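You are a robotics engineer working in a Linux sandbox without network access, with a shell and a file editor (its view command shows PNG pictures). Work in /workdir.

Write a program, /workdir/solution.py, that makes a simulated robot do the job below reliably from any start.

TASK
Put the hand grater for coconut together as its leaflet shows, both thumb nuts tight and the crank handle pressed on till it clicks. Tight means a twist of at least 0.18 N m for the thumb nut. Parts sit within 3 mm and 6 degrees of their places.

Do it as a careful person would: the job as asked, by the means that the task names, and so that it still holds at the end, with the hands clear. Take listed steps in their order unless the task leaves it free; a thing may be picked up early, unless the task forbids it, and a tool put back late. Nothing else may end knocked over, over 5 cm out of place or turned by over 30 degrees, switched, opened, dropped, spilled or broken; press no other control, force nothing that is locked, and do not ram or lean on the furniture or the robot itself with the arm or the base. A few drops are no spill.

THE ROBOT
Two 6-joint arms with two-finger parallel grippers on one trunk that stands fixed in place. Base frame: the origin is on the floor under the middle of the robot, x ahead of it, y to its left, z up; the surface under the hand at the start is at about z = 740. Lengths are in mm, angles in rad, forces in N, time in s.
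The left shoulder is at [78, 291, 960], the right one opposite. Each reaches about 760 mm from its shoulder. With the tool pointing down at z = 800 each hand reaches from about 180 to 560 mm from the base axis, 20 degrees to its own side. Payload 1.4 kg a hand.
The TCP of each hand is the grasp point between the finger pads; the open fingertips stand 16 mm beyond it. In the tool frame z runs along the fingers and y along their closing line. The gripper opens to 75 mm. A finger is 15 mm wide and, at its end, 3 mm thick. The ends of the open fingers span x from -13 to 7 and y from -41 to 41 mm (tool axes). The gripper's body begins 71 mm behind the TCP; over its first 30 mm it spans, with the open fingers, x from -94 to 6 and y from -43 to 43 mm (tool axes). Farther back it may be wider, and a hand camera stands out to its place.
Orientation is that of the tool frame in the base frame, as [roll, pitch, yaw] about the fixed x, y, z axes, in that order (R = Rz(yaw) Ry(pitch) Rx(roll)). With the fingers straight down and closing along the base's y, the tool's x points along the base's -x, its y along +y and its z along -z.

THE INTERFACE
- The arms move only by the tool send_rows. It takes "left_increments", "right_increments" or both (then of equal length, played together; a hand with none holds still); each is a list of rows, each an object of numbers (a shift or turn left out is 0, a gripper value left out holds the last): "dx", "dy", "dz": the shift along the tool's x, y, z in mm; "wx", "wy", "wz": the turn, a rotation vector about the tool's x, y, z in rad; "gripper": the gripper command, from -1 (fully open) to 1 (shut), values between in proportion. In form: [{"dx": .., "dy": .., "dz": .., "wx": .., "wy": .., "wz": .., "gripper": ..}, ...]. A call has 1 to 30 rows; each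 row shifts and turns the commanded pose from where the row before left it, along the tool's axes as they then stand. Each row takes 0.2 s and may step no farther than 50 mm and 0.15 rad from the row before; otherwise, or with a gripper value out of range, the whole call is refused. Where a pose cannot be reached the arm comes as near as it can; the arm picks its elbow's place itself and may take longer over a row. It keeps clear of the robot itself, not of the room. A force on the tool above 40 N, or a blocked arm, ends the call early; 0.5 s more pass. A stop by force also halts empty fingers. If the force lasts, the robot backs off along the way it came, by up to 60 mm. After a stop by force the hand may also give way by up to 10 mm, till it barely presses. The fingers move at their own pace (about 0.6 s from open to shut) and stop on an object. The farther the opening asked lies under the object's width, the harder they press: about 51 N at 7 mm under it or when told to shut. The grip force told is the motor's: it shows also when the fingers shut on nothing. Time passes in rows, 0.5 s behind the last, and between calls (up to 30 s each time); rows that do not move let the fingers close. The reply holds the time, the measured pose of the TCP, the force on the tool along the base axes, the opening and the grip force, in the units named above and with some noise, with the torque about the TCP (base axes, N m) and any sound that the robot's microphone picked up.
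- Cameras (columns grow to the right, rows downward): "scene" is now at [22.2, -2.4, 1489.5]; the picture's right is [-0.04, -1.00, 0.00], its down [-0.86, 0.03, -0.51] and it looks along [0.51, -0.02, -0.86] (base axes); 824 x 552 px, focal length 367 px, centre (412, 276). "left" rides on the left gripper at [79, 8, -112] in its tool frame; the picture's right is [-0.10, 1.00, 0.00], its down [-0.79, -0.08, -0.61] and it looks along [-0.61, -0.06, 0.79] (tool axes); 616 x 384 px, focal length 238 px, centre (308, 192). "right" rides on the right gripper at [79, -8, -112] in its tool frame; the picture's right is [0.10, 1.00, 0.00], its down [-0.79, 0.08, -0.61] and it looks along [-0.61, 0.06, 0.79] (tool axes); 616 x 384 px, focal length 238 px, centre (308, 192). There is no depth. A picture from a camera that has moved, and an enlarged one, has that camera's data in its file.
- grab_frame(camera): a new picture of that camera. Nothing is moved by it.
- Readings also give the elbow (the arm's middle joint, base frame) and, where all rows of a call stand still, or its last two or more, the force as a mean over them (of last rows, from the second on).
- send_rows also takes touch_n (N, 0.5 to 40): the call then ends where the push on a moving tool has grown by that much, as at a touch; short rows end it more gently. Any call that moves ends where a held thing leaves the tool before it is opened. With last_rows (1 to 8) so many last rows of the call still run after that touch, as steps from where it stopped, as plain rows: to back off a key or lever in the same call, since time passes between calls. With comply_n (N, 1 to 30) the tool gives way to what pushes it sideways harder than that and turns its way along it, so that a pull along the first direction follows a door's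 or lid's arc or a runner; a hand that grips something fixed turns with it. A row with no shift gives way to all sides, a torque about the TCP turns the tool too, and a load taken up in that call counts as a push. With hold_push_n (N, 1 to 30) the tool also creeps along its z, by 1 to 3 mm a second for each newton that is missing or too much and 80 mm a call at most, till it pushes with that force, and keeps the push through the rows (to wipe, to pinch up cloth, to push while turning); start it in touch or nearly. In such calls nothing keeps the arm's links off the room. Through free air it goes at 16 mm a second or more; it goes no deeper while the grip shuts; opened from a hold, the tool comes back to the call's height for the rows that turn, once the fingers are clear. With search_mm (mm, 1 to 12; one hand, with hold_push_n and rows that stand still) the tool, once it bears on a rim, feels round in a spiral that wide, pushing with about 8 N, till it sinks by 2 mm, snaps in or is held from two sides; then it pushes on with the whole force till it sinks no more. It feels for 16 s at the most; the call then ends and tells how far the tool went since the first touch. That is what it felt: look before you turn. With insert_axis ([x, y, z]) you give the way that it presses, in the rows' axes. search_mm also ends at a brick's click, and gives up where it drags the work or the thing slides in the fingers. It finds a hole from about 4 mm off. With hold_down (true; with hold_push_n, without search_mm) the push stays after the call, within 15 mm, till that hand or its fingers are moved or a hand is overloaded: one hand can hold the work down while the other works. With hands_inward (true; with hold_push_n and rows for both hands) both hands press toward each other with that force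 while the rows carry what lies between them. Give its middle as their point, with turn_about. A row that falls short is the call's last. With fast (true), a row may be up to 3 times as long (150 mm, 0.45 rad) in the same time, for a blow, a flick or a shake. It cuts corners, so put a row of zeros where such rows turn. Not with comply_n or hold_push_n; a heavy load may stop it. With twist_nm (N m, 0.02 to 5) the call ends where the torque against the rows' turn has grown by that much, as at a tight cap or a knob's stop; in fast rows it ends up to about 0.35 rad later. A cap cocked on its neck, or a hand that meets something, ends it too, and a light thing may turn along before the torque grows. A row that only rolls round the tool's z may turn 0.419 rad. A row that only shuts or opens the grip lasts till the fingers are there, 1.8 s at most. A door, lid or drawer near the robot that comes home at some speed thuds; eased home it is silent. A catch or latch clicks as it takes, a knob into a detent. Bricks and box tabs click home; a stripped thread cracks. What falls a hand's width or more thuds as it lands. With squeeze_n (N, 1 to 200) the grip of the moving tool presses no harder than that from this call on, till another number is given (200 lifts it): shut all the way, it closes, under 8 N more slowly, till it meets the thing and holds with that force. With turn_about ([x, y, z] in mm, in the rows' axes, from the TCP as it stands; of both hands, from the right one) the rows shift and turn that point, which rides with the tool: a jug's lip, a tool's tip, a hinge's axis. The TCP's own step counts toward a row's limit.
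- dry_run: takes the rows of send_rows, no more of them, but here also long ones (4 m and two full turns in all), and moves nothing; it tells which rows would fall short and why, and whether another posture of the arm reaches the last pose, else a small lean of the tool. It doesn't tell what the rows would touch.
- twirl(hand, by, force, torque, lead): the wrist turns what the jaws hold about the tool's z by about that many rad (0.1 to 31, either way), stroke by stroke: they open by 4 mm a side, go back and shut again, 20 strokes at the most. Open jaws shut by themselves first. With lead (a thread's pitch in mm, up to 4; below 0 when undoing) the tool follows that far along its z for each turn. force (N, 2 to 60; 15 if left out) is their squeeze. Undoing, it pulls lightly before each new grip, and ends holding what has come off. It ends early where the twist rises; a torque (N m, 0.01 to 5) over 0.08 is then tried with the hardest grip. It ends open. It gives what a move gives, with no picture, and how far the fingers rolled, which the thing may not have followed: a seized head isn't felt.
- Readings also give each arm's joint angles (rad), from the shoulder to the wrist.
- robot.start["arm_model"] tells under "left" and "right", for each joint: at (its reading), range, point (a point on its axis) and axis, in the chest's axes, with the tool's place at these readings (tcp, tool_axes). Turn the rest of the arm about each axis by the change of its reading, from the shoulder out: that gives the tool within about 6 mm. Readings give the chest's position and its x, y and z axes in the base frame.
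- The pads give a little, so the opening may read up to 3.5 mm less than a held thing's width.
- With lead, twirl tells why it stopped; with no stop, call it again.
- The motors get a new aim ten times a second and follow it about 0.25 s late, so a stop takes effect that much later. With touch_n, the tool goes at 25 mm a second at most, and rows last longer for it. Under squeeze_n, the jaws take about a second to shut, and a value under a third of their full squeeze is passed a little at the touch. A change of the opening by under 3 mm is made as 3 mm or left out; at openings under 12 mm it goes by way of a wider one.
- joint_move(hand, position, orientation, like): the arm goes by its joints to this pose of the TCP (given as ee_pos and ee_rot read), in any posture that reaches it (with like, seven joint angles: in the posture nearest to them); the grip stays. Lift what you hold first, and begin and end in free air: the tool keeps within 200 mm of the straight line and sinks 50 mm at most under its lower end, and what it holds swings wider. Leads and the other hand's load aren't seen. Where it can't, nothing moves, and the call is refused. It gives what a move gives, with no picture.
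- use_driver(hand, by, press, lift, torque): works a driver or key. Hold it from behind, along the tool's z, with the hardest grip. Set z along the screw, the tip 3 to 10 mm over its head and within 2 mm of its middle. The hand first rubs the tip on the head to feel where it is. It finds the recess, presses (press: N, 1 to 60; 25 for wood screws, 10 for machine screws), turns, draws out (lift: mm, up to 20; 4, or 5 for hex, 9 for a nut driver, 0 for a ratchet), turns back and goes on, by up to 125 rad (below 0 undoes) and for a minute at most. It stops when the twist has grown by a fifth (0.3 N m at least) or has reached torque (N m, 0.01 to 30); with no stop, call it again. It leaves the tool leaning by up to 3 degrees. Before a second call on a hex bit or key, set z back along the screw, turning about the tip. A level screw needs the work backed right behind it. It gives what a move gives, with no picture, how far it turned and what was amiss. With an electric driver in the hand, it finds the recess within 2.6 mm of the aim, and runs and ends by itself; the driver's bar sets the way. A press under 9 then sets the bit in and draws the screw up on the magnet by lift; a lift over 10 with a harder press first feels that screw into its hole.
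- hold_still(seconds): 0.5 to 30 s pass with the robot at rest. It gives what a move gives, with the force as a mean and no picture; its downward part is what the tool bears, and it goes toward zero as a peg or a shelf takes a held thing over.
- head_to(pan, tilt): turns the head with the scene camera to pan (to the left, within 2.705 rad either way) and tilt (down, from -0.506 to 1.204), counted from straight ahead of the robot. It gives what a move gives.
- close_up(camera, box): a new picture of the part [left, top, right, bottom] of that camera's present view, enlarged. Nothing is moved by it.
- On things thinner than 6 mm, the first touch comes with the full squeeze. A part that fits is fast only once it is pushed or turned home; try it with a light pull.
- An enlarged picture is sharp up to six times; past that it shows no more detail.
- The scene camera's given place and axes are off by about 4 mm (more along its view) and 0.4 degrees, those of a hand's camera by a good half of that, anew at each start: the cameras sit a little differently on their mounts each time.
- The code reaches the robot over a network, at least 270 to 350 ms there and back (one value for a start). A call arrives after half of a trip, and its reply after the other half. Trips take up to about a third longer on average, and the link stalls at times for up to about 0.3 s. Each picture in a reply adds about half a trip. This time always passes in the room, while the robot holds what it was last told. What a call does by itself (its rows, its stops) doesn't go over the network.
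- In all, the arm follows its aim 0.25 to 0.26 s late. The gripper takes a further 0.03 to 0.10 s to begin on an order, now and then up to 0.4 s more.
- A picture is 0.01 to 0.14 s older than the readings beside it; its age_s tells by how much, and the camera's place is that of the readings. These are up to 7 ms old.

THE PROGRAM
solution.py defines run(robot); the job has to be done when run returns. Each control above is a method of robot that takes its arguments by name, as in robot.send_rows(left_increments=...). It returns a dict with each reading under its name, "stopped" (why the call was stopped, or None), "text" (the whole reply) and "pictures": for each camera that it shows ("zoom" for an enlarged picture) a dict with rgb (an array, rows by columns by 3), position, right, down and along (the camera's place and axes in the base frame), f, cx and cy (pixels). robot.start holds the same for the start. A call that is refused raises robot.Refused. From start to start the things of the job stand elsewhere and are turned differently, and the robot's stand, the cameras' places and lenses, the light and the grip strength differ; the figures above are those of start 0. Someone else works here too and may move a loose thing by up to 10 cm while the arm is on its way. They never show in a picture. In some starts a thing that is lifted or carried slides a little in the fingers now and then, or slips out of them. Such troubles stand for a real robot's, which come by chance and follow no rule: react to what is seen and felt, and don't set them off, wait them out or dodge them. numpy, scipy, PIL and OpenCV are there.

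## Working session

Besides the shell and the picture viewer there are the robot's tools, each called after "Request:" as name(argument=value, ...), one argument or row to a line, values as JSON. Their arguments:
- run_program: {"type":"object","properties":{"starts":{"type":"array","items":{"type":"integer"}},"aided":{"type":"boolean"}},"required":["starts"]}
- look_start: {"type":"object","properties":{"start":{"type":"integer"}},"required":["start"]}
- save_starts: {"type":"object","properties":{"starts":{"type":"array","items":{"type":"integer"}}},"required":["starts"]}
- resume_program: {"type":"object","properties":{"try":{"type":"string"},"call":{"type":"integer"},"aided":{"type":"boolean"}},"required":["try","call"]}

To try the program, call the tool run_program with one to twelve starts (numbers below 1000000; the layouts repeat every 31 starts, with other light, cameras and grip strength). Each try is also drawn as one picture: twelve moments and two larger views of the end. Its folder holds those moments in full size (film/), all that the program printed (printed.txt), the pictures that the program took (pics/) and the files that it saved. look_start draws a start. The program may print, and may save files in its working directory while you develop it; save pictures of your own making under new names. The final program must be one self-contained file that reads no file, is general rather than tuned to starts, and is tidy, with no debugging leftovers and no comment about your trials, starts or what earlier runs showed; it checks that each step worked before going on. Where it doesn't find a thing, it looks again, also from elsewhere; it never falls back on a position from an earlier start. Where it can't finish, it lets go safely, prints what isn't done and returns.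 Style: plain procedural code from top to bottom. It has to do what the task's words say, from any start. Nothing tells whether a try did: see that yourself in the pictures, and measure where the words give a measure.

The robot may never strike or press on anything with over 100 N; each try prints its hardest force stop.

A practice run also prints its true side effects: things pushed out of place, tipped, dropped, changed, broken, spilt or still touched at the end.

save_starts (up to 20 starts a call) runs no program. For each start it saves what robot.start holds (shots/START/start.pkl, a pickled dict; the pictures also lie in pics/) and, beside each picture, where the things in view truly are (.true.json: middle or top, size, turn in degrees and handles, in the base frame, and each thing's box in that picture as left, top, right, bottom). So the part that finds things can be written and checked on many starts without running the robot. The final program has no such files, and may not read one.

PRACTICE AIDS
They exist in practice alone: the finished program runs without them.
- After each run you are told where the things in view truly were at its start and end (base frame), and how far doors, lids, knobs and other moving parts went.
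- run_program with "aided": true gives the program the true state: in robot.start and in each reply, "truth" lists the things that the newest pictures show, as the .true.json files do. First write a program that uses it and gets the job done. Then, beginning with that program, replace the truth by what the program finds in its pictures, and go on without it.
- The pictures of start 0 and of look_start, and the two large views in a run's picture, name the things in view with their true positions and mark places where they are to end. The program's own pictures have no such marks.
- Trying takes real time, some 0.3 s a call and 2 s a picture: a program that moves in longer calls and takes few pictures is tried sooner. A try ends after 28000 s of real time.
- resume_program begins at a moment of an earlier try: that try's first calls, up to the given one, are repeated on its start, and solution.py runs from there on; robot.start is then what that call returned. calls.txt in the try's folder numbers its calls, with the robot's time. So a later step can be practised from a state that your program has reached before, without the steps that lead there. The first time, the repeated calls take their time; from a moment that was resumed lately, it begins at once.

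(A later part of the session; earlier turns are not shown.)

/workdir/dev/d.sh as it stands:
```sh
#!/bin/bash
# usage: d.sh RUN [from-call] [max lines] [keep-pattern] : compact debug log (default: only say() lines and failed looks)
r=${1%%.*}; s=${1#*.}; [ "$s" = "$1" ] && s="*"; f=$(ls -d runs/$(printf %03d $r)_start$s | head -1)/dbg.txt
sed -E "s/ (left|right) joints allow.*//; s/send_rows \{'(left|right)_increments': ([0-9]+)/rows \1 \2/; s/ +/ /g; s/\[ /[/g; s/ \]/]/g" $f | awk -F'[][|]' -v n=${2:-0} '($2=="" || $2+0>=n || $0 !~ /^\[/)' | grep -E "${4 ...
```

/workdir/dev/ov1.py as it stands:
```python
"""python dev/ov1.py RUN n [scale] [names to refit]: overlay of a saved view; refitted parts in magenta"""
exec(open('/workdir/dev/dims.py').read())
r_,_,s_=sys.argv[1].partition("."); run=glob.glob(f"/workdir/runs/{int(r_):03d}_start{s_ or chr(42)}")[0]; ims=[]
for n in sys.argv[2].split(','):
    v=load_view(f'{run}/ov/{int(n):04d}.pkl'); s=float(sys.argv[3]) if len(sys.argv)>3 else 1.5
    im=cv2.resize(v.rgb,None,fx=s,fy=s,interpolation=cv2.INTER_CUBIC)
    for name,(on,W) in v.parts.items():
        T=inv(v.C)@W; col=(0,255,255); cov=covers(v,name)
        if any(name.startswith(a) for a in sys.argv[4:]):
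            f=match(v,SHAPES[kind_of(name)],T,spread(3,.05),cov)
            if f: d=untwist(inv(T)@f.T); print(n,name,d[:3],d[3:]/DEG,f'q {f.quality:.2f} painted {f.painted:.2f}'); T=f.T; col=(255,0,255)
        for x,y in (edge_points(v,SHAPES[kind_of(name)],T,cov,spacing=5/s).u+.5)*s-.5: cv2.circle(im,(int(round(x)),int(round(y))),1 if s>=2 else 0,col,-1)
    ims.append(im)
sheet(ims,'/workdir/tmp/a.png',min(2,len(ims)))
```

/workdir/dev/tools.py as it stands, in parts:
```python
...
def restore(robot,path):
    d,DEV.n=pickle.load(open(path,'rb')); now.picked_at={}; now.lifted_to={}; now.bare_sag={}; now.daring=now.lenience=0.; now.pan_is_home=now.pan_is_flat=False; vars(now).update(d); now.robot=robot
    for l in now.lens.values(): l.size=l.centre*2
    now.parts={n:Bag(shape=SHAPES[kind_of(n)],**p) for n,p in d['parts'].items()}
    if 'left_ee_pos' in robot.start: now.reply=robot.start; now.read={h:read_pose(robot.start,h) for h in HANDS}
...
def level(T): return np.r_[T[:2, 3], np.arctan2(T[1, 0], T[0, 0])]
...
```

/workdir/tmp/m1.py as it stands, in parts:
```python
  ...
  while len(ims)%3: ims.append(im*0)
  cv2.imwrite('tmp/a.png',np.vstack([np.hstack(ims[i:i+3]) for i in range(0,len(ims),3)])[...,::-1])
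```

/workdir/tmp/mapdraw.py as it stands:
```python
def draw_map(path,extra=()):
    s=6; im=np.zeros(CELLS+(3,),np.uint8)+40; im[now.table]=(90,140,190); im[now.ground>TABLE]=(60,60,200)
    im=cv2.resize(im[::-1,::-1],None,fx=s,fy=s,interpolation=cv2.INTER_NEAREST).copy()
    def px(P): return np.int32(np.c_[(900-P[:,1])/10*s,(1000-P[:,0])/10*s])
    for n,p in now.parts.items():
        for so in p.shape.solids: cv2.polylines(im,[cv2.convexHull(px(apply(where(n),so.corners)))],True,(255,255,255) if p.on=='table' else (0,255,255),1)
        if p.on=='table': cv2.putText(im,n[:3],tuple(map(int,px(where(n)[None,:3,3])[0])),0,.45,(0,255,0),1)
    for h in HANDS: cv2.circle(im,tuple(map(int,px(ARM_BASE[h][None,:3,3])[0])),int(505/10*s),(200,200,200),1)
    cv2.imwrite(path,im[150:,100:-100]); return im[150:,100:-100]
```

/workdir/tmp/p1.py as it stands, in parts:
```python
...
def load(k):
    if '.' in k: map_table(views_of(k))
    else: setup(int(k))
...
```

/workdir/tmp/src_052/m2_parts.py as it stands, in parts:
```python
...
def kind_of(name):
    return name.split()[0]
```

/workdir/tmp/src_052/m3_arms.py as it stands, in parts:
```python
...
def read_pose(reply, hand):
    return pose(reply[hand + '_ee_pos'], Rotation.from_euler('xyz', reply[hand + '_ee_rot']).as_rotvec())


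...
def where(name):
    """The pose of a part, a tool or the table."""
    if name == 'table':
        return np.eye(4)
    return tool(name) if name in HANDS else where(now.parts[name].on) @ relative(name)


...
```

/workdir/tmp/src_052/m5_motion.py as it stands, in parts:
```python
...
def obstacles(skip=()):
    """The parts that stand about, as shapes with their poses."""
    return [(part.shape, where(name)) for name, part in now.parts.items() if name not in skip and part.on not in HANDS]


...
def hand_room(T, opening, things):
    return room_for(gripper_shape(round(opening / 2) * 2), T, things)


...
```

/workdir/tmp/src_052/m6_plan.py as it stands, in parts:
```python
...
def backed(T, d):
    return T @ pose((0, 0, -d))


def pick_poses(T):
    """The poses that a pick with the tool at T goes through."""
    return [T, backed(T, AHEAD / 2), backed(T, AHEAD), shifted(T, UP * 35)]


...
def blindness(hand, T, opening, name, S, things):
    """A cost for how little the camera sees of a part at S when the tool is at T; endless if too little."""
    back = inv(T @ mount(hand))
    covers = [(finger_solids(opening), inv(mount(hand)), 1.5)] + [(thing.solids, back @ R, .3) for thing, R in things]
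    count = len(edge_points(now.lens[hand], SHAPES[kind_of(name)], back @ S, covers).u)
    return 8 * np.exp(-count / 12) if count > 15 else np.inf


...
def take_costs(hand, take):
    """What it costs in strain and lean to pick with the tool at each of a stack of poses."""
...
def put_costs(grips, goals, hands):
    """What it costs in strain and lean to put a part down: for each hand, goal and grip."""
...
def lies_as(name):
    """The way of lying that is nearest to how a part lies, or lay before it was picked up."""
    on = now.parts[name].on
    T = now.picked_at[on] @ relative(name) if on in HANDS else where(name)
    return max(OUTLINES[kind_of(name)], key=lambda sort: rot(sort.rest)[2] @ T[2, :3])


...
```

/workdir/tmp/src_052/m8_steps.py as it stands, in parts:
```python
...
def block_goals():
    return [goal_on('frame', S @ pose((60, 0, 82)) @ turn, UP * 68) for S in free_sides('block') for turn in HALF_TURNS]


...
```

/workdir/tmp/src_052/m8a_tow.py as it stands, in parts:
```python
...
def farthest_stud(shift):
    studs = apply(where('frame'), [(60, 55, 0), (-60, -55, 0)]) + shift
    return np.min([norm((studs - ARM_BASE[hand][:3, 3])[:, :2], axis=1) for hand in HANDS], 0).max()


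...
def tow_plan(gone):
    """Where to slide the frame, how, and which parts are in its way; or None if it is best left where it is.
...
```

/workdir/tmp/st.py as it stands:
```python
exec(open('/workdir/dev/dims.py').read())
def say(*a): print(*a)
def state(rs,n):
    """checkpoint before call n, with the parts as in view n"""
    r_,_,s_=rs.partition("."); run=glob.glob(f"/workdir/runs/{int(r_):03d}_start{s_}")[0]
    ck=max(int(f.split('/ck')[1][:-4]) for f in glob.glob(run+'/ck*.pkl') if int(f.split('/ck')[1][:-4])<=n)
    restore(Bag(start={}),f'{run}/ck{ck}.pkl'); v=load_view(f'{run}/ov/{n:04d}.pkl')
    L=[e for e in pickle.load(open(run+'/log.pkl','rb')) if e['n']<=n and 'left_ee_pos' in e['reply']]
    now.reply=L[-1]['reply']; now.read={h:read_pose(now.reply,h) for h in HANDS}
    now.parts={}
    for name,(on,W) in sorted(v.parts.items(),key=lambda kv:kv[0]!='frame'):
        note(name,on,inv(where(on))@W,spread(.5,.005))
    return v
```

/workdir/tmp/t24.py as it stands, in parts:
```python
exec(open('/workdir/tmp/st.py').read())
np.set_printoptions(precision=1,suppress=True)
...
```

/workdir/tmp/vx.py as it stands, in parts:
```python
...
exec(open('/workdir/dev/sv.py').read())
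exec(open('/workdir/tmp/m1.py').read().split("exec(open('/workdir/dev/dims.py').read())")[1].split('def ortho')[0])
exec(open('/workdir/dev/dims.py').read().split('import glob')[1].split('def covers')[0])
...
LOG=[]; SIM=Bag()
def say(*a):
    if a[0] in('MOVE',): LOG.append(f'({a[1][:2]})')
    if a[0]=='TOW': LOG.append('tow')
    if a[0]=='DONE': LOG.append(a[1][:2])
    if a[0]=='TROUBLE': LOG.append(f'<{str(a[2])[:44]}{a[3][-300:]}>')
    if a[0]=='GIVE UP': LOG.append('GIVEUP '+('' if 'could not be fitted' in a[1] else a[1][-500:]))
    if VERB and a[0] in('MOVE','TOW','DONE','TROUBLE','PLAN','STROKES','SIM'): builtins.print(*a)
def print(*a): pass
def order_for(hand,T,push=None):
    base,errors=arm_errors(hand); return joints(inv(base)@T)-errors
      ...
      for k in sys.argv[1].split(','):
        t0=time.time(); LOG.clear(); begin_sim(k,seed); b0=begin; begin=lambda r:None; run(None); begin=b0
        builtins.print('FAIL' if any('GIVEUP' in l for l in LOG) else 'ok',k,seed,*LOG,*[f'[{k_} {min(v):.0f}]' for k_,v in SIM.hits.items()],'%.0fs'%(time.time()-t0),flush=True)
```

```bash
cd /workdir; pkill -f tmp/vx.py; cat > tmp/t120.py <<'E'
exec(open('/workdir/tmp/st.py').read())
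exec(open('/workdir/tmp/m1.py').read().split("exec(open('/workdir/dev/dims.py').read())")[1].split('def ortho')[0])
restore(Bag(start={}),'/workdir/runs/052_start120/ck208.pkl')
L=[e for e in pickle.load(open('/workdir/runs/052_start120/log.pkl','rb')) if e['n']<=208 and 'left_ee_pos' in e['reply']]
now.reply=L[-1]['reply']; now.read={h:read_pose(now.reply,h) for h in HANDS}
for n in now.parts: print(n,now.parts[n].on,level(where(n)).round(2))
print('stud',farthest_stud(0))
print('reached',put_costs(GRIPS['block'], block_goals(), HANDS).min((0, 2)).reshape(-1, 2).min(1))
for gone in (('block 1','block 2'),()):
    t=time.time(); p=tow_plan(gone); print(gone,p and (p.shift,list(p.blockers),p.cost),time.time()-t)
draw_map('tmp/a.png')
E
python tmp/t120.py
```

```text
hopper table [494.07 368.34   1.53]
roller table [420.82  61.52  -0.01]
crank table [354.34  -5.68  -2.09]
block 1 table [300.22  76.12   0.28]
block 2 table [305.25 286.94   1.49]
nut 1 table [295.43 180.21   0.  ]
pusher table [464.56 -28.37   1.44]
pan frame [546.   180.17   3.06]
nut 2 table [529.27   0.34  -0.  ]
frame table [545.96 179.36  -0.06]
stud 553.6714691094609
reached [ inf 0.27]
('block 1', 'block 2') None 4.661213636398315
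() None 1.7370984554290771Traceback (most recent call last):
  File "/workdir/tmp/t120.py", line 11, in <module>
    draw_map('tmp/a.png')
    ^^^^^^^^
NameError: name 'draw_map' is not defined
```

```bash
cd /workdir; grep -l "def draw_map" tmp/*.py dev/*.py; cat >> tmp/t120.py <<'E'
E
sed -i '$d' tmp/t120.py; cat >> tmp/t120.py <<'E'
src=open('/workdir/tmp/p1.py').read(); print(src[:1500])
E
python - <<'E'
print(open('/workdir/tmp/p1.py').read()[:2200])
E
cat tmp/m1.py | head -40
```

```text
tmp/mapdraw.py
"""python tmp/p1.py K,K | RUN.START,... [map]: virtual planner from truth layouts or from a run's first checkpoint"""
import sys,glob
exec(open('/workdir/dev/sv.py').read())
exec(open('/workdir/tmp/mapdraw.py').read())
def say(*a): pass
LOG=[]; IMS=[]
def move(name,plan): note(name,'table',plan.goal.T,spread(.1,.001)); LOG.append(f'({name[:3]} {plan.hand[0]}{plan.cost:.0f})')
def tow(hand,grip,shift,force):
    a=farthest_stud(0); now.parts['frame'].pose=shifted(now.parts['frame'].pose,shift); LOG.append(f'TOW {hand[0]}{np.arccos(-grip.T[2,2])/DEG:.0f} {shift[0]:.0f},{shift[1]:.0f} {a:.0f}>{farthest_stud(0):.0f}')
def pick(hand,name,grip): pass
def virtual(name,goals):
    try: p=fetch(name,goals)
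    except Trouble as e: LOG.append(name[:2]+' FAIL'); return
    note(name,'frame',inv(where('frame'))@p.goal.T,spread(.1,.001)); LOG.append(f'{name[:2]} {p.hand[0]}{p.cost:.1f}'+(f'/{np.arccos(-p.grip.T[2,2])/DEG:.0f}' if name[:2] in('nu','ho') else '')+(f'/p{abs(np.arcsin(p.goal.pose[2,1]))/DEG:.0f}' if name=='pan' else '')); return p
def seat(name,goals,*a): virtual(name,goals)
def lay_pan(): virtual('pan',pan_goals)
def centre_pan():
    p=nudge_plan(relative('pan')[:3,3]); LOG.append('n'+(f'{p.hand[0]}{p.cost:.1f}' if p else 'FAIL')); note('pan','frame',pan_home(),spread(.1,.001)); now.pan_is_home=True
exec(open('/workdir/tmp/m1.py').read().split("exec(open('/workdir/dev/dims.py').read())")[1].split('def ortho')[0])
exec(open('/workdir/dev/dims.py').read().split('import glob')[1].split('def covers')[0])
def load(k):
    if '.' in k: map_table(views_of(k))
    else: setup(int(k))
def whole():
    try:
        for n,step in STEPS[1:]:
            if 'nut' in n:
                if virtual(n,nut_goals):
                    p=stroke_plan(n) or make_way(n,lambda:stroke_plan(n)) or stroke_plan(n); LOG.append(f'[{p.hand[0]}{np.arccos(-p.grip.T[2,2])/DEG:.0f}/{p.first-p.last}]' if p else '[FAIL]')
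            elif n=='crank':
                if pusher_in_way(crank_side()): move_aside('pusher', crank_zone(crank_side()))
                virtual(n,crank_goals)
            else: step(n)
            if n=='roller':
                LOG.append(f'<{farthest_stud(0):.0f}>')
      
import sys,glob
exec(open('/workdir/dev/dims.py').read())
def views_of(k):
    run,s=k.split('.'); d=f'/workdir/runs/{int(run):03d}_start{s}'
    ck=min(int(f.split('ck')[-1][:-4]) for f in glob.glob(d+'/ck*.pkl'))
    restore(Bag(start={}),f'{d}/ck{ck}.pkl'); out=[]
    for f in sorted(glob.glob(d+'/ov/*.pkl')):
        if int(f[-8:-4])<=ck:
            v=load_view(f); v.joints=joints(inv(ARM_BASE[v.hand])@pickle.load(open(f,'rb'))['read']); out.append(v)
    return out
def ortho(views,s=3):
    X,Y=np.meshgrid(np.arange(1000,0,-10/s),np.arange(900,-900,-10/s),indexing='ij'); P=np.dstack([X,Y,X*0+TABLE]); acc=[]
    for v in views:
        C=apply(inv(v.C),P); sh,u=in_sight(v,~gripper_pixels(v),C); sh&=norm(C,axis=-1)<800
        im=cv2.remap(v.rgb,np.float32(u),None,cv2.INTER_LINEAR).astype(np.float32); im[~sh]=np.nan; acc.append(im)
    return np.nan_to_num(np.nanmedian(acc,0)).astype(np.uint8)
if __name__=='__main__':
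  import warnings; warnings.simplefilter('ignore'); ims=[]
  for k in sys.argv[1].split(','):
    views=views_of(k); im=ortho(views).copy()
    if 'new' in sys.argv: map_table(views)
    for cells,col in ((now.table,(0,255,0)),(now.ground>TABLE,(255,0,0))):
        m=cv2.resize(np.uint8(cells)[::-1,::-1],None,fx=3,fy=3,interpolation=cv2.INTER_NEAREST)
        cv2.drawContours(im,cv2.findContours(m,cv2.RETR_LIST,cv2.CHAIN_APPROX_NONE)[0],-1,col,1)
    cv2.putText(im,k,(5,290),0,.6,(255,255,0),1); ims.append(im)
  while len(ims)%3: ims.append(im*0)
  cv2.imwrite('tmp/a.png',np.vstack([np.hstack(ims[i:i+3]) for i in range(0,len(ims),3)])[...,::-1])
```

```bash
cd /workdir; cat > tmp/t120.py <<'E'
exec(open('/workdir/tmp/st.py').read())
exec(open('/workdir/tmp/mapdraw.py').read())
def ck(rs,n):
    r_,_,s_=rs.partition("."); run=f"/workdir/runs/{int(r_):03d}_start{s_}"
    restore(Bag(start={}),f'{run}/ck{n}.pkl')
    L=[e for e in pickle.load(open(run+'/log.pkl','rb')) if e['n']<=n and 'left_ee_pos' in e['reply']]
    now.reply=L[-1]['reply']; now.read={h:read_pose(now.reply,h) for h in HANDS}
if __name__=='__main__':
  ck('52.120',208); draw_map('tmp/a.png')
  g0=tow_grip; a0=after_tow; s0=set_down_plan
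  def tow_grip(shift,b):
    p=g0(shift,b); print(shift,b,round(farthest_stud(shift)),p and round(p.cost,1)); return p
  def after_tow(*a):
    r=a0(*a); print('  after',r); return r
  def set_down_plan(n,pl):
    r=s0(n,pl); print('  set down',n,len(pl),bool(r)); return r
  tow_plan(())
E
python tmp/t120.py | head -70
```

```text
[-90.   0.   0.] ['roller'] 465 2.6
  after (True, [])
  set down roller 84 False
[-90.  45.   0.] ['hopper'] 460 2.0
  after (True, [])
  set down hopper 0 False
[-90. -60.   0.] ['roller', 'nut 2'] 477 1.3
  after (True, [])
  set down roller 104 False
  set down nut 2 2178 True
```

View /workdir/tmp/a.png

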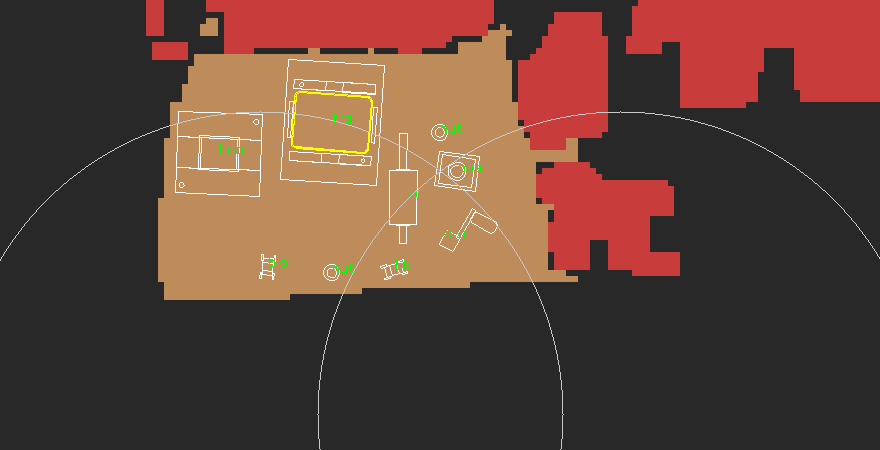

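```bash
cd /workdir; grep -oE '\[[a-z]+:[^]]*\]' tmp/vx_a.txt | sort | uniq -c | sort -rn | head -20; awk '{print $1,$2,$NF}' tmp/vx_a.txt | tr '\n' ';'; echo; dev/d.sh 52.139 0 60 'MOVE|PLAN|TOW|DONE|TROUBLE|^\[[0-9|]*\] tow|sighting frame' | sed -n 8,48p | cut -c1-200
```

```text
      1 [load:hoptravel/play/play -6]
      1 [load:hoptravel/play/play -3]
      1 [hand:seat/fetch/move/pick/set_grip:blo -3]
      1 [hand:reach_for:blo -2]
      1 [hand:persist/fit_nut/tighten:nut -14]
      1 [hand:persist/fit_nut/fetch/pick/set_grip:nut -4]
      1 [hand:persist/fit_nut/fetch/pick/set_grip:nut -2]
      1 [hand:move/pick:blo -2]
      1 [hand:line_up:nut -4]
      1 [hand:fit_nut/let_go:nut -8]
      1 [hand:fit_nut/let_go:nut -15]
      1 [hand:advance:nut -15]
ok 0 30s;ok 1 31s;ok 2 77s;ok 3 54s;ok 4 38s;ok 5 34s;ok 6 40s;ok 7 104s;ok 8 37s;ok 9 16s;ok 10 26s;ok 11 26s;ok 12 19s;FAIL 13 305s;ok 14 18s;FAIL 15 457s;ok 16 20s;ok 17 33s;ok 18 36s;ok 19 17s;ok 51.20 37s;ok 51.21 18s;FAIL 51.22 17s;ok 51.23 26s;ok 51.24 25s;FAIL 51.25 803s;ok 51.26 19s;ok 51.27 30s;ok 51.28 91s;ok 51.29 23s;
[136|218] PLAN block 1 left 0.77 [0. 15.73 32. 1.93 1.93 -0.52] [60. 0. 82. 0. 0. 0.]
[166|267] DONE block 1
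[166|267] MOVE block 2 left 2.06 [-0. -12.03 33.35 -2.13 -2.13 -0.19] [340. 260. -2.79]
[189|303] PLAN block 2 left 1.51 [-0. -15.53 31.71 -1.82 1.82 0.66] [-60. 0. 82. 0. 0. 3.14]
[202|326] TROUBLE block 2 the left camera does not find the block 2 
[204|330] TROUBLE block 2 the left arm stopped: stopped in row 1 (left hand): the held thing left the tool; the commanded pose is now the measured one 
[218|348] PLAN block 2 left 2.31 [0. 15.53 31.71 1.82 1.82 -0.66] [-60. 0. 82. 0. 0. -0.]
[245|397] DONE block 2
[245|397] TOW left [-180. 0. 0.] ['roller', 'nut 2'] [60. -48.47 110.71 1.82 1.82 -0.66] 3.1 624.6086231181498 473.1897404192166
[245|397] MOVE roller left 1.55 [0. 0. 0. 0. 3.14 0.] [340. 260. 0.7]
[267|441] TOW left [-180. 0. 0.] ['nut 2'] [60. -48.47 110.71 1.82 1.82 -0.66] 3.1 625.028734805234 473.6301229022052
[267|441] MOVE nut 2 right 2.56 [-1.67 0.97 21.52 -0.75 -2.79 -0.1] [460. -180. 2.79]
[290|485] TOW left [-180. 0. 0.] [] [60. -48.47 110.71 1.82 1.82 -0.66] 3.1 625.0771599233211 473.57647069103126
[303|514] tow [-13.59 3.8 0.] 10.0 [0. 0. 1.72 -0.42 -1.51 2.58] None
[304|515] tow [-23.72 7.53 0.] 10.768785301533734 [0. 0. 3.3 -0.55 -2.5 3.92] None
[305|516] tow [-35.34 12.78 0.] 11.964666020370977 [0. 0. 2.08 -1.09 -1.94 5.3] None
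[306|517] tow [-49.93 14.01 0.] 13.001401588212927 [0. 0. 1.48 -1.4 -1.47 5.07] None
[307|519] tow [-58.59 12.51 0.] 13.670375798843938 [0. 0. 5.88 -1.42 -2.82 4.7] None
[308|520] tow [-74.7 14.09 0.] 15.018449971528355 [0. 0. 2.41 -1.6 -0.82 5.02] None
[309|521] tow [-83.33 12.71 0.] 15.514757268559634 [0. 0. 7.19 -1.37 -2.59 4.67] None
[310|522] tow [-91.21 11.97 0.] 16.86620707509519 [0. 0. 9.49 -1.2 -2.97 4.62] None
[311|524] tow [-110.15 10.74 0.] 18.317253451059244 [0. 0. 4.59 -1.64 -0.54 4.22] None
[312|525] tow [-122.43 8.83 0.] 18.44559763568865 [0. 0. 8.29 -1.42 -1.79 4.03] None
[313|526] tow [-135.95 7.58 0.] 19.35375628530507 [0. 0. 9.55 -1.2 -2.3 4.43] None
[314|527] tow [-150.21 5. 0.] 20.126938685535336 [0. 0. 9.25 -1.38 -1.95 4.44] None
[315|528] tow [-157.21 2.82 0.] 20.788530375623996 [0. 0. 13.76 -1.08 -3.65 4.06] None
[316|530] tow [-162.92 1.77 0.] 22.31635948881212 [0. 0. 17.36 -0.85 -4.14 4.04] None
[317|531] tow [-165.58 1.36 0.] 23.0 [0. 0. 19.12 -0.73 -4.29 4.] None
[321|536] TROUBLE frame the left camera does not find the frame 
[342|597] sighting frame 0 [410. 180. 1.78] [0. 0. 0.]
[344|603] TROUBLE frame the frame cannot be found 
[346|611] TROUBLE frame the left camera does not find the pan and frame 
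[350|621] TOW right [-45. 0. 0.] [] [-60. -48.47 110.71 1.82 1.82 -0.66] 2.0 515.1966491422319 477.8981400110349
[362|645] tow [-9.06 -0.51 0.] 10.0 [0. 0. 2.11 0.96 -0.92 -1.3] None
[363|647] tow [-17.29 -7.59 0.] 11.31262334980936 [0. 0. 1.75 0.89 -1.03 -3.95] None
[364|648] tow [-21.08 -6.34 0.] 12.737692781463188 [0. 0. 5.24 1.56 -2.24 -3.73] None
[365|649] tow [-25.76 -4.93 0.] 14.658608275892231 [0. 0. 6.21 1.44 -2.18 -3.8] None
[366|650] tow [-48.67 5.26 0.] 16.47264391312098 [0. 0. 1.51 0.87 0.68 -1.19] None
[392|704] DONE frame
[392|704] PLAN roller left 1.18 [0.07 0. -0.52 0. 2.88 0.] [0. 0. 100. 0. 0. 3.14]
[419|752] DONE roller
```

```bash
cd /workdir; ls runs/052_start139/ov | grep pkl | awk -F. '$1>=292 && $1<=350{printf $1" "}'; python dev/ov1.py 52.139 300,321,346,350 1; dev/d.sh 52.139 300 60 '^\[3(0[0-3]|1[6-9]|2[0-9]|4[0-9])' | cut -c1-200
```

```text
0295 0297 0299 0321 0325 0327 0329 0331 0336 0339 0341 0344 0346 0348 0350 [300|510] rows left 14} pos [601.9 103.7 854.3] F [0.5 -0.2 0.7] M [-0.01 0.01 0.] w 36.0 g 0.0 
[301|511] rows left 1, 'squeeze_n': 200} pos [601.9 104. 854.4] F [-0.6 -0.5 -0.3] M [0. 0.02 0.04] w 16.0 g 51.2 
[302|512] hold_still {'seconds': 0.5} 
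[303|514] rows left 4} pos [588.7 108.4 856.3] F [13.5 -0.8 -6.7] M [0.06 0.25 0.46] w 16.0 g 51.0 
[303|514] tow [-13.59 3.8 0.] 10.0 [0. 0. 1.72 -0.42 -1.51 2.58] None
[316|530] rows left 2} pos [439.8 112.9 873.4] F [18.3 0.7 0.1] M [0.25 -0.19 0.75] w 16.6 g 50.7 
[316|530] tow [-162.92 1.77 0.] 22.31635948881212 [0. 0. 17.36 -0.85 -4.14 4.04] None
[317|531] rows left 1} pos [437.1 112.6 875.2] F [18.7 0.8 0.7] M [0.22 -0.22 0.81] w 16.6 g 51.6 
[317|531] tow [-165.58 1.36 0.] 23.0 [0. 0. 19.12 -0.73 -4.29 4.] None
[318|533] rows left 9} pos [452.3 116.9 870.5] F [7.9 -2. -9.9] M [0.3 0.04 0.81] w 16.4 g 50.7 
[319|534] rows left 1} pos [441.1 112.7 872.1] F [1.2 -0.5 -0.5] M [-0.01 -0.01 0.04] w 35.6 g 0.1 
[320|536] rows left 4} pos [401.3 107.8 901.9] F [1. -0.7 -1.] M [-0.02 0.01 -0.04] w 35.6 g 0.1 
[321|536] look left ('frame',) ok=False f=350 1.6s corr 0.5mm 0.17deg fra 467/44/62/2.2! hop 202/76/100/0.6 pan 107/50/60/2.0! blo1 185/71/18/3.3! blo2 245/50/22/2.8!
[321|536] TROUBLE frame the left camera does not find the frame 
[322|538] rows left 1} pos [400.6 108.9 901.1] F [0.7 -0.9 -0.3] M [-0.01 -0.03 -0.01] w 0.0 g 39.2 
[323|540] hold_still {'seconds': 0.5} 
[324|543] rows left 12} pos [397.4 86.6 1009.5] F [-2.8 1.7 -1.7] M [0.03 -0.04 -0.02] w 0.0 g 39.2 
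[325|543] look left ('frame',) ok=False f=530 2.1s corr 1.1mm 0.40deg fra 648/52/46/3.6! hop 48/59/73/0.3 pan 388/50/60/3.4! rol 137/71/69/0.5 blo1 199/45/10/0.7! blo2 129/53/5/2.5!
[326|551] rows left 30} pos [343.4 24.6 1007.3] F [-1.7 2.6 -1.2] M [-0.04 -0.04 0.05] w 0.0 g 39.5 
[327|551] look left ('frame',) ok=False f=585 2.8s corr 0.8mm 0.39deg fra 516/36/33/2.5! pan 236/43/31/3.2! pus 20/74/100/0.3 cra 142/74/93/0.6 blo1 170/44/0/1.8! blo2 108/38/18/2.8! nut1 17/79/94/1.3
[328|559] rows left 30} pos [397.3 87.1 1007.6] F [-0.2 0.1 -1.1] M [0.01 -0.01 0.01] w 0.0 g 38.9 
[329|559] look left () ok=True f=238 1.2s corr 0.4mm 0.20deg hop 57/71/89/0.3 rol 89/68/98/0.7
[340|597] rows left 5} pos [278. 33.2 1003.2] F [0.4 -0.4 -0.1] M [-0.01 0.04 -0.01] w 0.0 g 39.0 
[341|597] look left () ok=True f=238 1.4s corr 0.6mm 0.21deg hop 191/78/96/0.3 pus 29/76/100/0.6 cra 38/85/95/0.2 nut1 19/76/100/0.4
[342|597] sighting frame 0 [410. 180. 1.78] [0. 0. 0.]
[343|603] rows left 18} pos [334.7 119.5 1025.7] F [-1.2 0.3 -0.8] M [-0.04 0. -0.02] w 0.0 g 39.7 
[344|603] look left () ok=True f=238 1.3s corr 0.7mm 0.07deg hop 144/79/93/0.3 rol 72/66/94/0.6
[344|603] TROUBLE frame the frame cannot be found 
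[345|611] rows left 30} pos [359.4 31. 918.8] F [-0.4 0.1 0.2] M [-0.03 0.03 0.03] w 0.0 g 38.9 
[346|611] look left ('pan', 'frame') ok=False f=381 2.6s corr 1.1mm 0.20deg fra 599/34/31/2.7! pan 291/37/80/3.4! rol 116/74/67/0.4 pus 71/80/100/0.8 cra 118/77/71/0.6 blo1 145/38/14/3.2! blo2 137/45/
[346|611] TROUBLE frame the left camera does not find the pan and frame 
[347|619] rows left 30} pos [397.1 87. 1004.7] F [-0.4 -0.1 -0.9] M [0. 0. -0.02] w 0.0 g 39.5 
[348|619] look left ('pan',) ok=True f=686 2.3s corr 1.4mm 0.54deg fra 506/40/34/2.3! pan 447/55/70/3.5 rol 20/82/50/1.2 blo1 215/41/24/1.6! blo2 232/46/20/2.5!
[349|621] rows left 2} pos [398.4 87.6 1006.6] F [-0.9 0.1 -0.1] M [0. -0.03 -0.02] w 0.0 g 38.6 Traceback (most recent call last):
  File "/workdir/dev/ov1.py", line 5, in <module>
    v=load_view(f'{run}/ov/{int(n):04d}.pkl'); s=float(sys.argv[3]) if len(sys.argv)>3 else 1.5
  File "<string>", line 5, in load_view
FileNotFoundError: [Errno 2] No such file or directory: '/workdir/runs/052_start139/ov/0300.pkl'
```

```bash
cd /workdir; python dev/ov1.py 52.139 299,321,325,350 1; dev/d.sh 52.139 349 4 '^\[3(5[0-2])' | cut -c1-250
```

```text
[350|621] look left ('frame',) ok=True f=500 1.7s corr 0.6mm 0.47deg fra 623/71/75/3.8 hop 57/81/96/1.0 pan 370/63/98/1.4 rol 141/73/72/0.6 blo1 182/77/72/1.3 blo2 229/75/86/1.2
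[350|621] TOW right [-45. 0. 0.] [] [-60. -48.47 110.71 1.82 1.82 -0.66] 2.0 515.1966491422319 477.8981400110349
[351|626] rows left 13} pos [226.4 482.7 1021.8] F [0.2 -0.7 -0.3] M [0.03 0.01 -0.01] w 0.0 g 38.3 
[352|627] rows right 1} pos [172.4 -483.8 1014.2] F [0.1 0.3 0.7] M [-0.04 -0.02 0.02] w 36.0 g 0.1 
```

View /workdir/tmp/a.png

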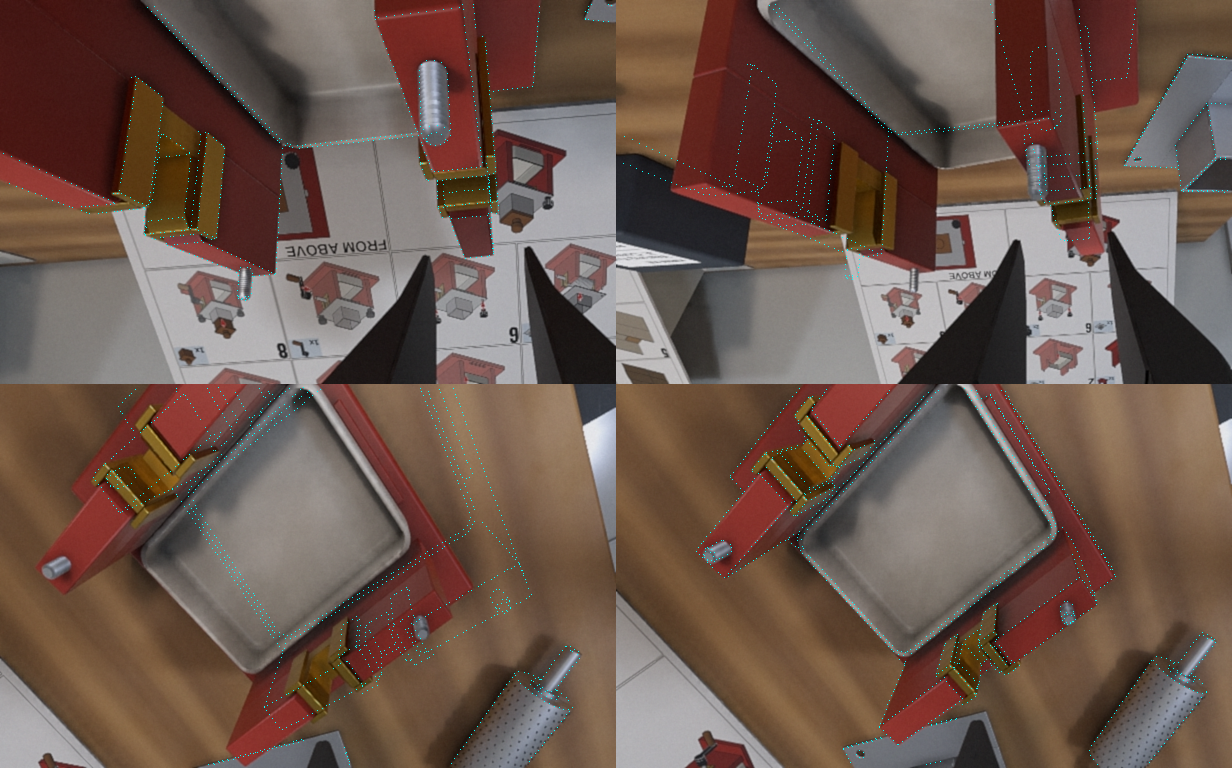

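```bash
cd /workdir; cat > tmp/towstat.py <<'E'
import glob,re,numpy as np,pickle,sys
for d in sorted(glob.glob('/workdir/runs/0[45]*_start*')):
    if int(d.split('/')[-1][:3])<48: continue
    try: L=open(d+'/dbg.txt').read().split('\n')
    except: continue
    cur=None; out=[]; fr=None
    for l in L:
        if '] TOW ' in l:
            n=[float(x) for x in re.findall(r'-?\d+\.\d*',re.sub(r"\['.*'\]|\[\]",'',l.split('TOW')[1]))]
            cur=dict(hand=l.split('TOW ')[1][0],shift=n[:2],grip=n[3:9],steps=[]); out.append(cur)
        elif '] tow ' in l and cur:
            n=[float(x) for x in re.findall(r'-?\d+\.\d*',l.split('] tow ')[1])]; cur['steps'].append(n[:10]+[last])
        elif 'send_rows' in l and ' F ' in l:
            last=[float(x) for x in re.findall(r'-?\d+\.\d*',l.split(' pos ')[1])][:6]
        elif 'look' in l and cur and cur['steps'] and 'after' not in cur: cur['after']=re.findall(r'ok=\w+|corr \S+ \S+|fra \S+',l)
    for c in out:
        if c['steps']:
            s=c['steps']; print(d[-12:],c['hand'],c['shift'],np.round(c['grip'][:2]),'x0 %.0f'%s[0][-1][0],len(s),'Fmax %.0f'%max(x[3] for x in s),'rise %.0f'%max(x[6] for x in s),'F',np.round(np.median([x[-1][3:] for x in s],0)),*c.get('after',[]))
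E
python tmp/towstat.py | cut -c1-150
```

```text
/048_start33 r [-135.0, 0.0] [60. 52.] x0 470 11 Fmax 17 rise 1 F [14.  0. -7.] ok=True corr 1.5mm 0.29deg fra 634/75/93/2.4
/048_start35 r [-75.0, 0.0] [60. 51.] x0 488 6 Fmax 11 rise 2 F [12.  0. -4.] ok=True corr 0.5mm 0.26deg fra 657/81/97/3.4
/048_start36 r [-105.0, 0.0] [-60.  51.] x0 467 8 Fmax 12 rise 2 F [13.  2. -8.] ok=True corr 0.9mm 0.38deg fra 642/80/100/1.9
/048_start38 r [-150.0, 15.0] [60. 51.] x0 550 11 Fmax 17 rise 4 F [13. -2. -7.] ok=True corr 1.1mm 0.16deg fra 751/79/94/1.8
/048_start38 r [-45.0, 30.0] [60. 52.] x0 442 6 Fmax 13 rise 3 F [ 7. -6. -6.] ok=True corr 0.9mm 0.16deg fra 728/78/95/2.9
/048_start38 l [-30.0, 0.0] [60. 48.] x0 414 5 Fmax 10 rise 2 F [14. -2. -8.] ok=True corr 0.4mm 0.16deg fra 784/75/100/0.9
/048_start39 r [-150.0, 0.0] [-60.  51.] x0 512 10 Fmax 15 rise 1 F [14.  1. -8.] ok=True corr 1.3mm 0.50deg fra 553/78/86/3.1
/048_start44 l [-135.0, 0.0] [-60.  51.] x0 488 9 Fmax 15 rise 2 F [14.  0. -6.] ok=True corr 1.7mm 0.16deg fra 431/78/92/2.2
/048_start47 l [-60.0, 0.0] [-60.  51.] x0 444 4 Fmax 9 rise 1 F [13.  1. -9.] ok=True corr 0.3mm 0.12deg fra 644/80/98/2.7
/049_start49 l [-60.0, -15.0] [-60.  51.] x0 468 5 Fmax 10 rise 1 F [12.  4. -7.] ok=True corr 0.6mm 0.15deg fra 583/77/99/1.1
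/049_start50 r [-90.0, 0.0] [-60.  51.] x0 471 6 Fmax 13 rise 1 F [14.  2. -3.] ok=True corr 2.1mm 0.87deg fra 560/79/90/2.8
/049_start62 r [-60.0, -15.0] [-60.  51.] x0 472 5 Fmax 10 rise 2 F [12.  5. -9.] ok=True corr 1.2mm 0.27deg fra 675/80/97/1.7
/049_start63 l [-105.0, -30.0] [-60.  51.] x0 454 7 Fmax 14 rise 1 F [13.  5. -5.] ok=True corr 1.5mm 0.15deg fra 437/78/93/1.8
/049_start64 r [-135.0, 0.0] [60. 52.] x0 470 11 Fmax 17 rise 0 F [14. -0. -6.] ok=True corr 2.0mm 0.47deg fra 619/77/94/2.6
/049_start64 l [-15.0, 30.0] [ 60. -49.] x0 379 3 Fmax 12 rise 1 F [  8. -13.  -7.] ok=True corr 0.8mm 0.13deg fra 495/76/99/0.6
/049_start65 r [-105.0, -60.0] [-60.  51.] x0 523 8 Fmax 13 rise 1 F [12.  9. -2.] ok=True corr 0.7mm 0.35deg fra 548/81/98/1.0
/049_start69 r [-150.0, 15.0] [60. 51.] x0 550 13 Fmax 17 rise 3 F [14. -2. -6.] ok=True corr 1.6mm 0.30deg fra 695/79/98/1.5
/049_start69 r [-75.0, 60.0] [60. 52.] x0 401 3 Fmax 13 rise 4 F [10. -9. -6.] ok=True corr 1.3mm 0.26deg fra 602/75/90/2.9
/049_start69 l [-45.0, 30.0] [60. 49.] x0 370 5 Fmax 15 rise -0 F [13. -9. -6.] ok=True corr 0.4mm 0.14deg fra 546/77/91/1.6
/049_start74 l [-90.0, -15.0] [-60.  51.] x0 506 6 Fmax 12 rise 2 F [14.  4. -2.] ok=True corr 1.8mm 0.55deg fra 595/78/93/2.0
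/049_start75 r [-120.0, 0.0] [-60.  51.] x0 488 8 Fmax 15 rise 0 F [14.  2. -8.] ok=True corr 1.5mm 0.77deg fra 550/79/89/3.3
/050_start63 l [-120.0, -15.0] [-60.  52.] x0 452 7 Fmax 13 rise 1 F [14.  1. -8.] ok=True corr 0.9mm 0.05deg fra 599/77/93/2.6
/050_start65 r [-120.0, 15.0] [-60.  51.] x0 520 8 Fmax 14 rise 1 F [14.  1. -3.] ok=True corr 0.9mm 0.69deg fra 574/78/90/2.9
/050_start66 r [-75.0, 0.0] [-60.  51.] x0 492 6 Fmax 10 rise 2 F [11.  1. -5.] ok=True corr 0.5mm 0.18deg fra 627/79/94/2.9
/050_start67 l [-105.0, -15.0] [-60.  51.] x0 459 8 Fmax 16 rise 3 F [15.  2. -6.] ok=True corr 1.2mm 0.25deg fra 566/67/67/2.1
/050_start68 l [-165.0, -15.0] [-60.  52.] x0 491 10 Fmax 14 rise 1 F [14. -1. -2.] ok=True corr 0.7mm 0.13deg fra 603/77/93/2.9
/050_start70 r [-135.0, -90.0] [-60.  51.] x0 517 10 Fmax 14 rise 1 F [12.  8. -3.] ok=True corr 0.7mm 0.22deg fra 508/82/97/0.5
/050_start73 r [-180.0, 15.0] [-60.  52.] x0 494 12 Fmax 17 rise 1 F [16.  0. -2.] ok=True corr 0.9mm 0.25deg fra 569/74/90/3.5
/050_start77 r [-180.0, 0.0] [-60.  52.] x0 491 12 Fmax 17 rise 2 F [16.  1. -1.] ok=True corr 2.1mm 0.98deg fra 552/71/91/3.8
/050_start78 l [-60.0, 0.0] [-60.  51.] x0 447 5 Fmax 10 rise 1 F [12.  0. -8.] ok=True corr 0.9mm 0.11deg fra 587/77/99/2.5
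/050_start80 l [-60.0, -15.0] [-60.  51.] x0 464 4 Fmax 8 rise 1 F [12.  3. -9.] ok=True corr 0.7mm 0.29deg fra 592/81/100/1.3
/051_start20 l [-150.0, 0.0] [60. 51.] x0 506 10 Fmax 17 rise 2 F [14. -1. -7.] ok=True corr 1.0mm 0.62deg fra 578/77/80/2.9
/051_start21 r [-150.0, -45.0] [-60.  51.] x0 523 9 Fmax 13 rise 1 F [14.  6. -6.] ok=True corr 1.3mm 0.35deg fra 591/78/92/1.7
/051_start22 l [-45.0, 0.0] [-60.  51.] x0 436 6 Fmax 13 rise 2 F [13. -0. -7.] ok=True corr 1.0mm 0.22deg fra 579/81/100/1.3
/051_start23 r [-180.0, 0.0] [-60.  52.] x0 497 12 Fmax 17 rise 1 F [14.  0. -1.] ok=True corr 0.9mm 0.33deg fra 591/71/84/3.3
/051_start26 l [-150.0, -45.0] [-60.  52.] x0 488 10 Fmax 15 rise 1 F [14.  5. -6.] ok=True corr 0.9mm 0.40deg fra 598/79/86/2.2
/051_start27 l [-90.0, 0.0] [60. 52.] x0 472 6 Fmax 9 rise 1 F [13. -1. -8.] ok=True corr 1.2mm 0.36deg fra 603/75/100/1.8
/051_start28 r [-90.0, -15.0] [-60.  51.] x0 487 6 Fmax 10 rise 1 F [12.  4. -9.] ok=True corr 1.4mm 0.39deg fra 638/82/96/1.4
/051_start29 r [-90.0, -30.0] [-60.  51.] x0 493 7 Fmax 11 rise 2 F [13.  6. -8.] ok=True corr 0.6mm 0.21deg fra 663/78/99/0.6
/051_start30 l [-180.0, -60.0] [-60.  51.] x0 516 10 Fmax 14 rise 2 F [15.  4. -5.] ok=True corr 2.0mm 0.34deg fra 477/72/81/1.7
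052_start117 r [-165.0, -15.0] [-60.  51.] x0 541 10 Fmax 14 rise 1 F [15.  2. -3.] ok=True corr 1.6mm 0.37deg fra 607/75/86/2.8
052_start124 r [-105.0, 0.0] [60. 52.] x0 469 8 Fmax 14 rise 2 F [14.  1. -7.] ok=True corr 1.0mm 0.08deg fra 661/82/92/2.1
052_start125 l [-105.0, -15.0] [-60.  52.] x0 457 7 Fmax 14 rise 1 F [14.  2. -8.] ok=True corr 1.0mm 0.08deg fra 615/77/93/3.1
052_start126 r [-135.0, 0.0] [-60. -52.] x0 471 12 Fmax 18 rise 1 F [15. -0. -7.] ok=True corr 1.5mm 0.45deg fra 637/80/94/2.2
052_start130 l [-165.0, -15.0] [-60.  52.] x0 490 10 Fmax 14 rise 1 F [14.  2. -2.] ok=True corr 1.5mm 0.16deg fra 596/76/91/2.9
052_start131 r [-150.0, 0.0] [60. 51.] x0 548 13 Fmax 16 rise 3 F [14. -1. -6.] ok=True corr 1.7mm 0.27deg fra 754/77/99/1.5
052_start131 r [-90.0, 0.0] [60. 52.] x0 405 8 Fmax 17 rise 2 F [17.  1. -5.] ok=True corr 0.7mm 0.33deg fra 607/77/96/1.4
052_start132 r [-150.0, 0.0] [-60.  51.] x0 510 10 Fmax 16 rise 1 F [14.  0. -2.] ok=True corr 1.8mm 0.34deg fra 589/74/85/3.2
052_start136 l [-105.0, 0.0] [60. 51.] x0 502 7 Fmax 14 rise 2 F [14. -0. -0.] ok=True corr 0.9mm 0.28deg fra 553/77/85/2.8
052_start139 l [-180.0, 0.0] [ 60. -48.] x0 589 15 Fmax 23 rise 19 F [16. -0. -4.] ok=False corr 0.5mm 0.17deg fra 467/44/62/2.2!
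052_start139 r [-45.0, 0.0] [-60. -48.] x0 477 5 Fmax 16 rise 6 F [12. -4. -4.] ok=True corr 0.9mm 0.21deg fra 335/80/96/1.3
```

```bash
cd /workdir
python - <<'E'
import re
s=open('/workdir/tmp/vx.py').read()
s=s.replace("if a[0]=='TROUBLE': LOG.append(f'<{str(a[2])[:44]}{a[3][-300:]}>')","""if a[0]=='TROUBLE':
        LOG.append(f'<{str(a[2])[:44]}{a[3][-300:]}>')
        if LOG[-2:]==LOG[-1:]*2 and 'slip' not in LOG[-1] and 'camera' not in LOG[-1]:
            pickle.dump({k:v for k,v in vars(now).items() if k not in('robot','view','fits')},open(f'/workdir/tmp/fail_{SIM.job}.pkl','wb'))
        if LOG[-3:]==LOG[-1:]*3 and 'slip' not in LOG[-1] and 'camera' not in LOG[-1]: raise RuntimeError('could not be fitted')""")
s=s.replace("t0=time.time(); LOG.clear();","t0=time.time(); SIM.job=f'{k}_{seed}'; LOG.clear();")
open('/workdir/tmp/vx.py','w').write(s)
E
export OMP_NUM_THREADS=1 OPENBLAS_NUM_THREADS=1
(timeout 400 python tmp/vx.py 13,51.22,6,7 1 2 .04 .08 | cut -c1-600) & (timeout 400 python tmp/vx.py 15,51.25 1 2 .04 .08 | cut -c1-600); wait; ls tmp/fail_*
```

```text
FAIL 13 1 pa fr bl bl tow (ro) !ro0 <the right arm stopped: slip> tow (ro) tow fr ro ho nu !nu0 <the right arm stopped: slip> nu cr !pu1 <the right arm stopped: slip> <no grip takes the pusher to its place> <no grip takes the pusher to its place> <no grip takes the pusher to its place> GIVEUP  118s
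FAIL 51.22 1 ?pa <the left camera does not find the pan> pa tow (ro) tow fr bl bl fr ro ho nu nu (pu) !pu1 <the right arm stopped: slip> <there is no other place for the pusher> <there is no other place for the pusher> <there is no other place for the pusher> GIVEUP  17s
ok 6 1 pa fr (bl) bl (bl) bl tow (ro) !ro0 <the right arm stopped: slip> tow (ro) tow fr ro !ho0 <the left arm stopped: slip> ho ?nu <the right camera does not find the nut 1> nu !nu0 <the right arm stopped: slip> nu (cr) ?cr <the left camera does not find the crank> cr pu [load:hoptravel/play/play -3] [hand:persist/fit_nut/fetch/pick/set_grip:nut -4] 31s
ok 7 1 tow (pa) tow (pa) tow (bl) !bl0 <the left arm stopped: slip> tow (bl) tow (ro) !ro0 <the left arm stopped: slip> tow (ho) tow (nu) tow (bl) tow (ro) tow pa fr bl bl fr ?ro <the right camera does not find the roller> (ro) ro ?ho <the left camera does not find the hopper> <the right camera does not find the frame> <the right camera does not find the frame> <the right camera does not find the frame> <the right camera does not find the frame> <the right camera does not find the frame> ho nu nu cr ?pu <the right camera does not find the pusher> pu 73s
FAIL 15 1 pa fr (bl) bl (bl) !bl0 <the left arm stopped: slip> (bl) ?bl <the right camera does not find the block 2> bl tow (ro) tow (nu) tow fr !ro0 <the right arm stopped: slip> <no grip takes the roller to its place> <no grip takes the roller to its place> <no grip takes the roller to its place> GIVEUP  179s
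tmp/fail_13_1.pkl
tmp/fail_15_1.pkl
tmp/fail_51.22_1.pkl
```

```bash
cd /workdir; cat > tmp/fl.py <<'E'
"""load a vx failure: fl('13_1')"""
exec(open('/workdir/tmp/st.py').read())
exec(open('/workdir/tmp/mapdraw.py').read())
def fl(job):
    vars(now).update(pickle.load(open(f'/workdir/tmp/fail_{job}.pkl','rb')))
    for n,p in now.parts.items(): p.shape=SHAPES[kind_of(n)]
def why(name):
    grips=GRIPS[kind_of(name)]; take=where(name)@np.array([g.T for g in grips]); things=obstacles([name])
    c=np.array([take_costs(h,take) for h in HANDS]); print(name,'lies',lies_as(name).rest/DEG,level(where(name)).round(1),'reachable grips',np.isfinite(c).sum(1))
    for g in np.argsort(c.min(0))[:14]:
        if np.isfinite(c[:,g].min()):
            h=HANDS[c[:,g].argmin()]
            print('  ',g,h,grips[g].fits,'cost %.1f'%c[:,g].min(),'lean %.0f'%(np.arccos(-take[g,2,2])/DEG),'room: self',round(hand_room(take[g],grips[g].opening,[(now.parts[name].shape,where(name))])),'others',[round(hand_room(T,grips[g].opening,things)) for T in pick_poses(take[g])[:3]],'blind %.1f'%blindness(h,backed(take[g],AHEAD),grips[g].opening,name,where(name),things))
if __name__=='__main__':
    ims=[]
    for job,name in zip(sys.argv[1::2],sys.argv[2::2]):
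        fl(job); ims.append(draw_map('tmp/a.png')); why(name)
    cv2.imwrite('tmp/a.png',np.vstack(ims))
E
python tmp/fl.py 13_1 pusher 15_1 roller 51.22_1 pusher
```

```text
pusher lies [83.6  0.   0. ] [321.9  21.6  -1. ] reachable grips [1 1]
   221 left False cost 1.1 lean 1 room: self -6 others [-1, -6, 0] blind 0.0
roller lies [0. 0. 0.] [517.4 -48.5   3.1] reachable grips [12 17]
   331 right True cost 0.2 lean 21 room: self -3 others [-3, 8, 12] blind 0.0
   8 right True cost 0.2 lean 30 room: self 5 others [-13, -14, -14] blind 0.0
   330 right True cost 0.2 lean 33 room: self -3 others [-3, -1, 2] blind 0.0
   317 right True cost 0.2 lean 33 room: self -9 others [-9, 9, 10] blind 0.0
   22 left True cost 0.3 lean 33 room: self -3 others [-3, -17, -17] blind inf
   316 right True cost 0.4 lean 41 room: self -9 others [-9, 2, 5] blind 0.0
   37 left True cost 0.4 lean 33 room: self -9 others [-9, -9, 3] blind 0.1
   36 left True cost 0.4 lean 41 room: self -9 others [-9, -15, -12] blind inf
   9 right True cost 0.5 lean 15 room: self 5 others [-11, -11, 4] blind 0.0
   303 right True cost 0.5 lean 47 room: self -13 others [-13, 2, 5] blind 0.0
   318 right True cost 0.6 lean 30 room: self -8 others [-8, 12, 18] blind 0.0
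   51 left True cost 0.6 lean 47 room: self -13 others [-13, 2, 4] blind 0.0
   304 right True cost 0.6 lean 45 room: self -12 others [-12, 4, 18] blind 0.0
   302 right True cost 0.7 lean 52 room: self -14 others [-14, -5, -3] blind 0.0
pusher lies [83.6  0.   0. ] [ 291.  -183.7    1.7] reachable grips [2 5]
   222 right False cost 0.0 lean 1 room: self 9 others [-11, -9, -1] blind 0.0
   135 right True cost 0.5 lean 27 room: self 6 others [-10, -14, -8] blind 0.0
   117 right True cost 0.5 lean 24 room: self 6 others [-14, -14, -5] blind 0.0
   153 right True cost 0.9 lean 37 room: self 4 others [-10, -12, -9] blind 0.0
   99 right True cost 1.2 lean 27 room: self 6 others [-20, -14, -13] blind 0.0
   63 left True cost 1.7 lean 48 room: self 1 others [-33, -33, -27] blind 0.0
   45 left True cost 1.7 lean 61 room: self 0 others [-31, -34, -34] blind 0.0
```

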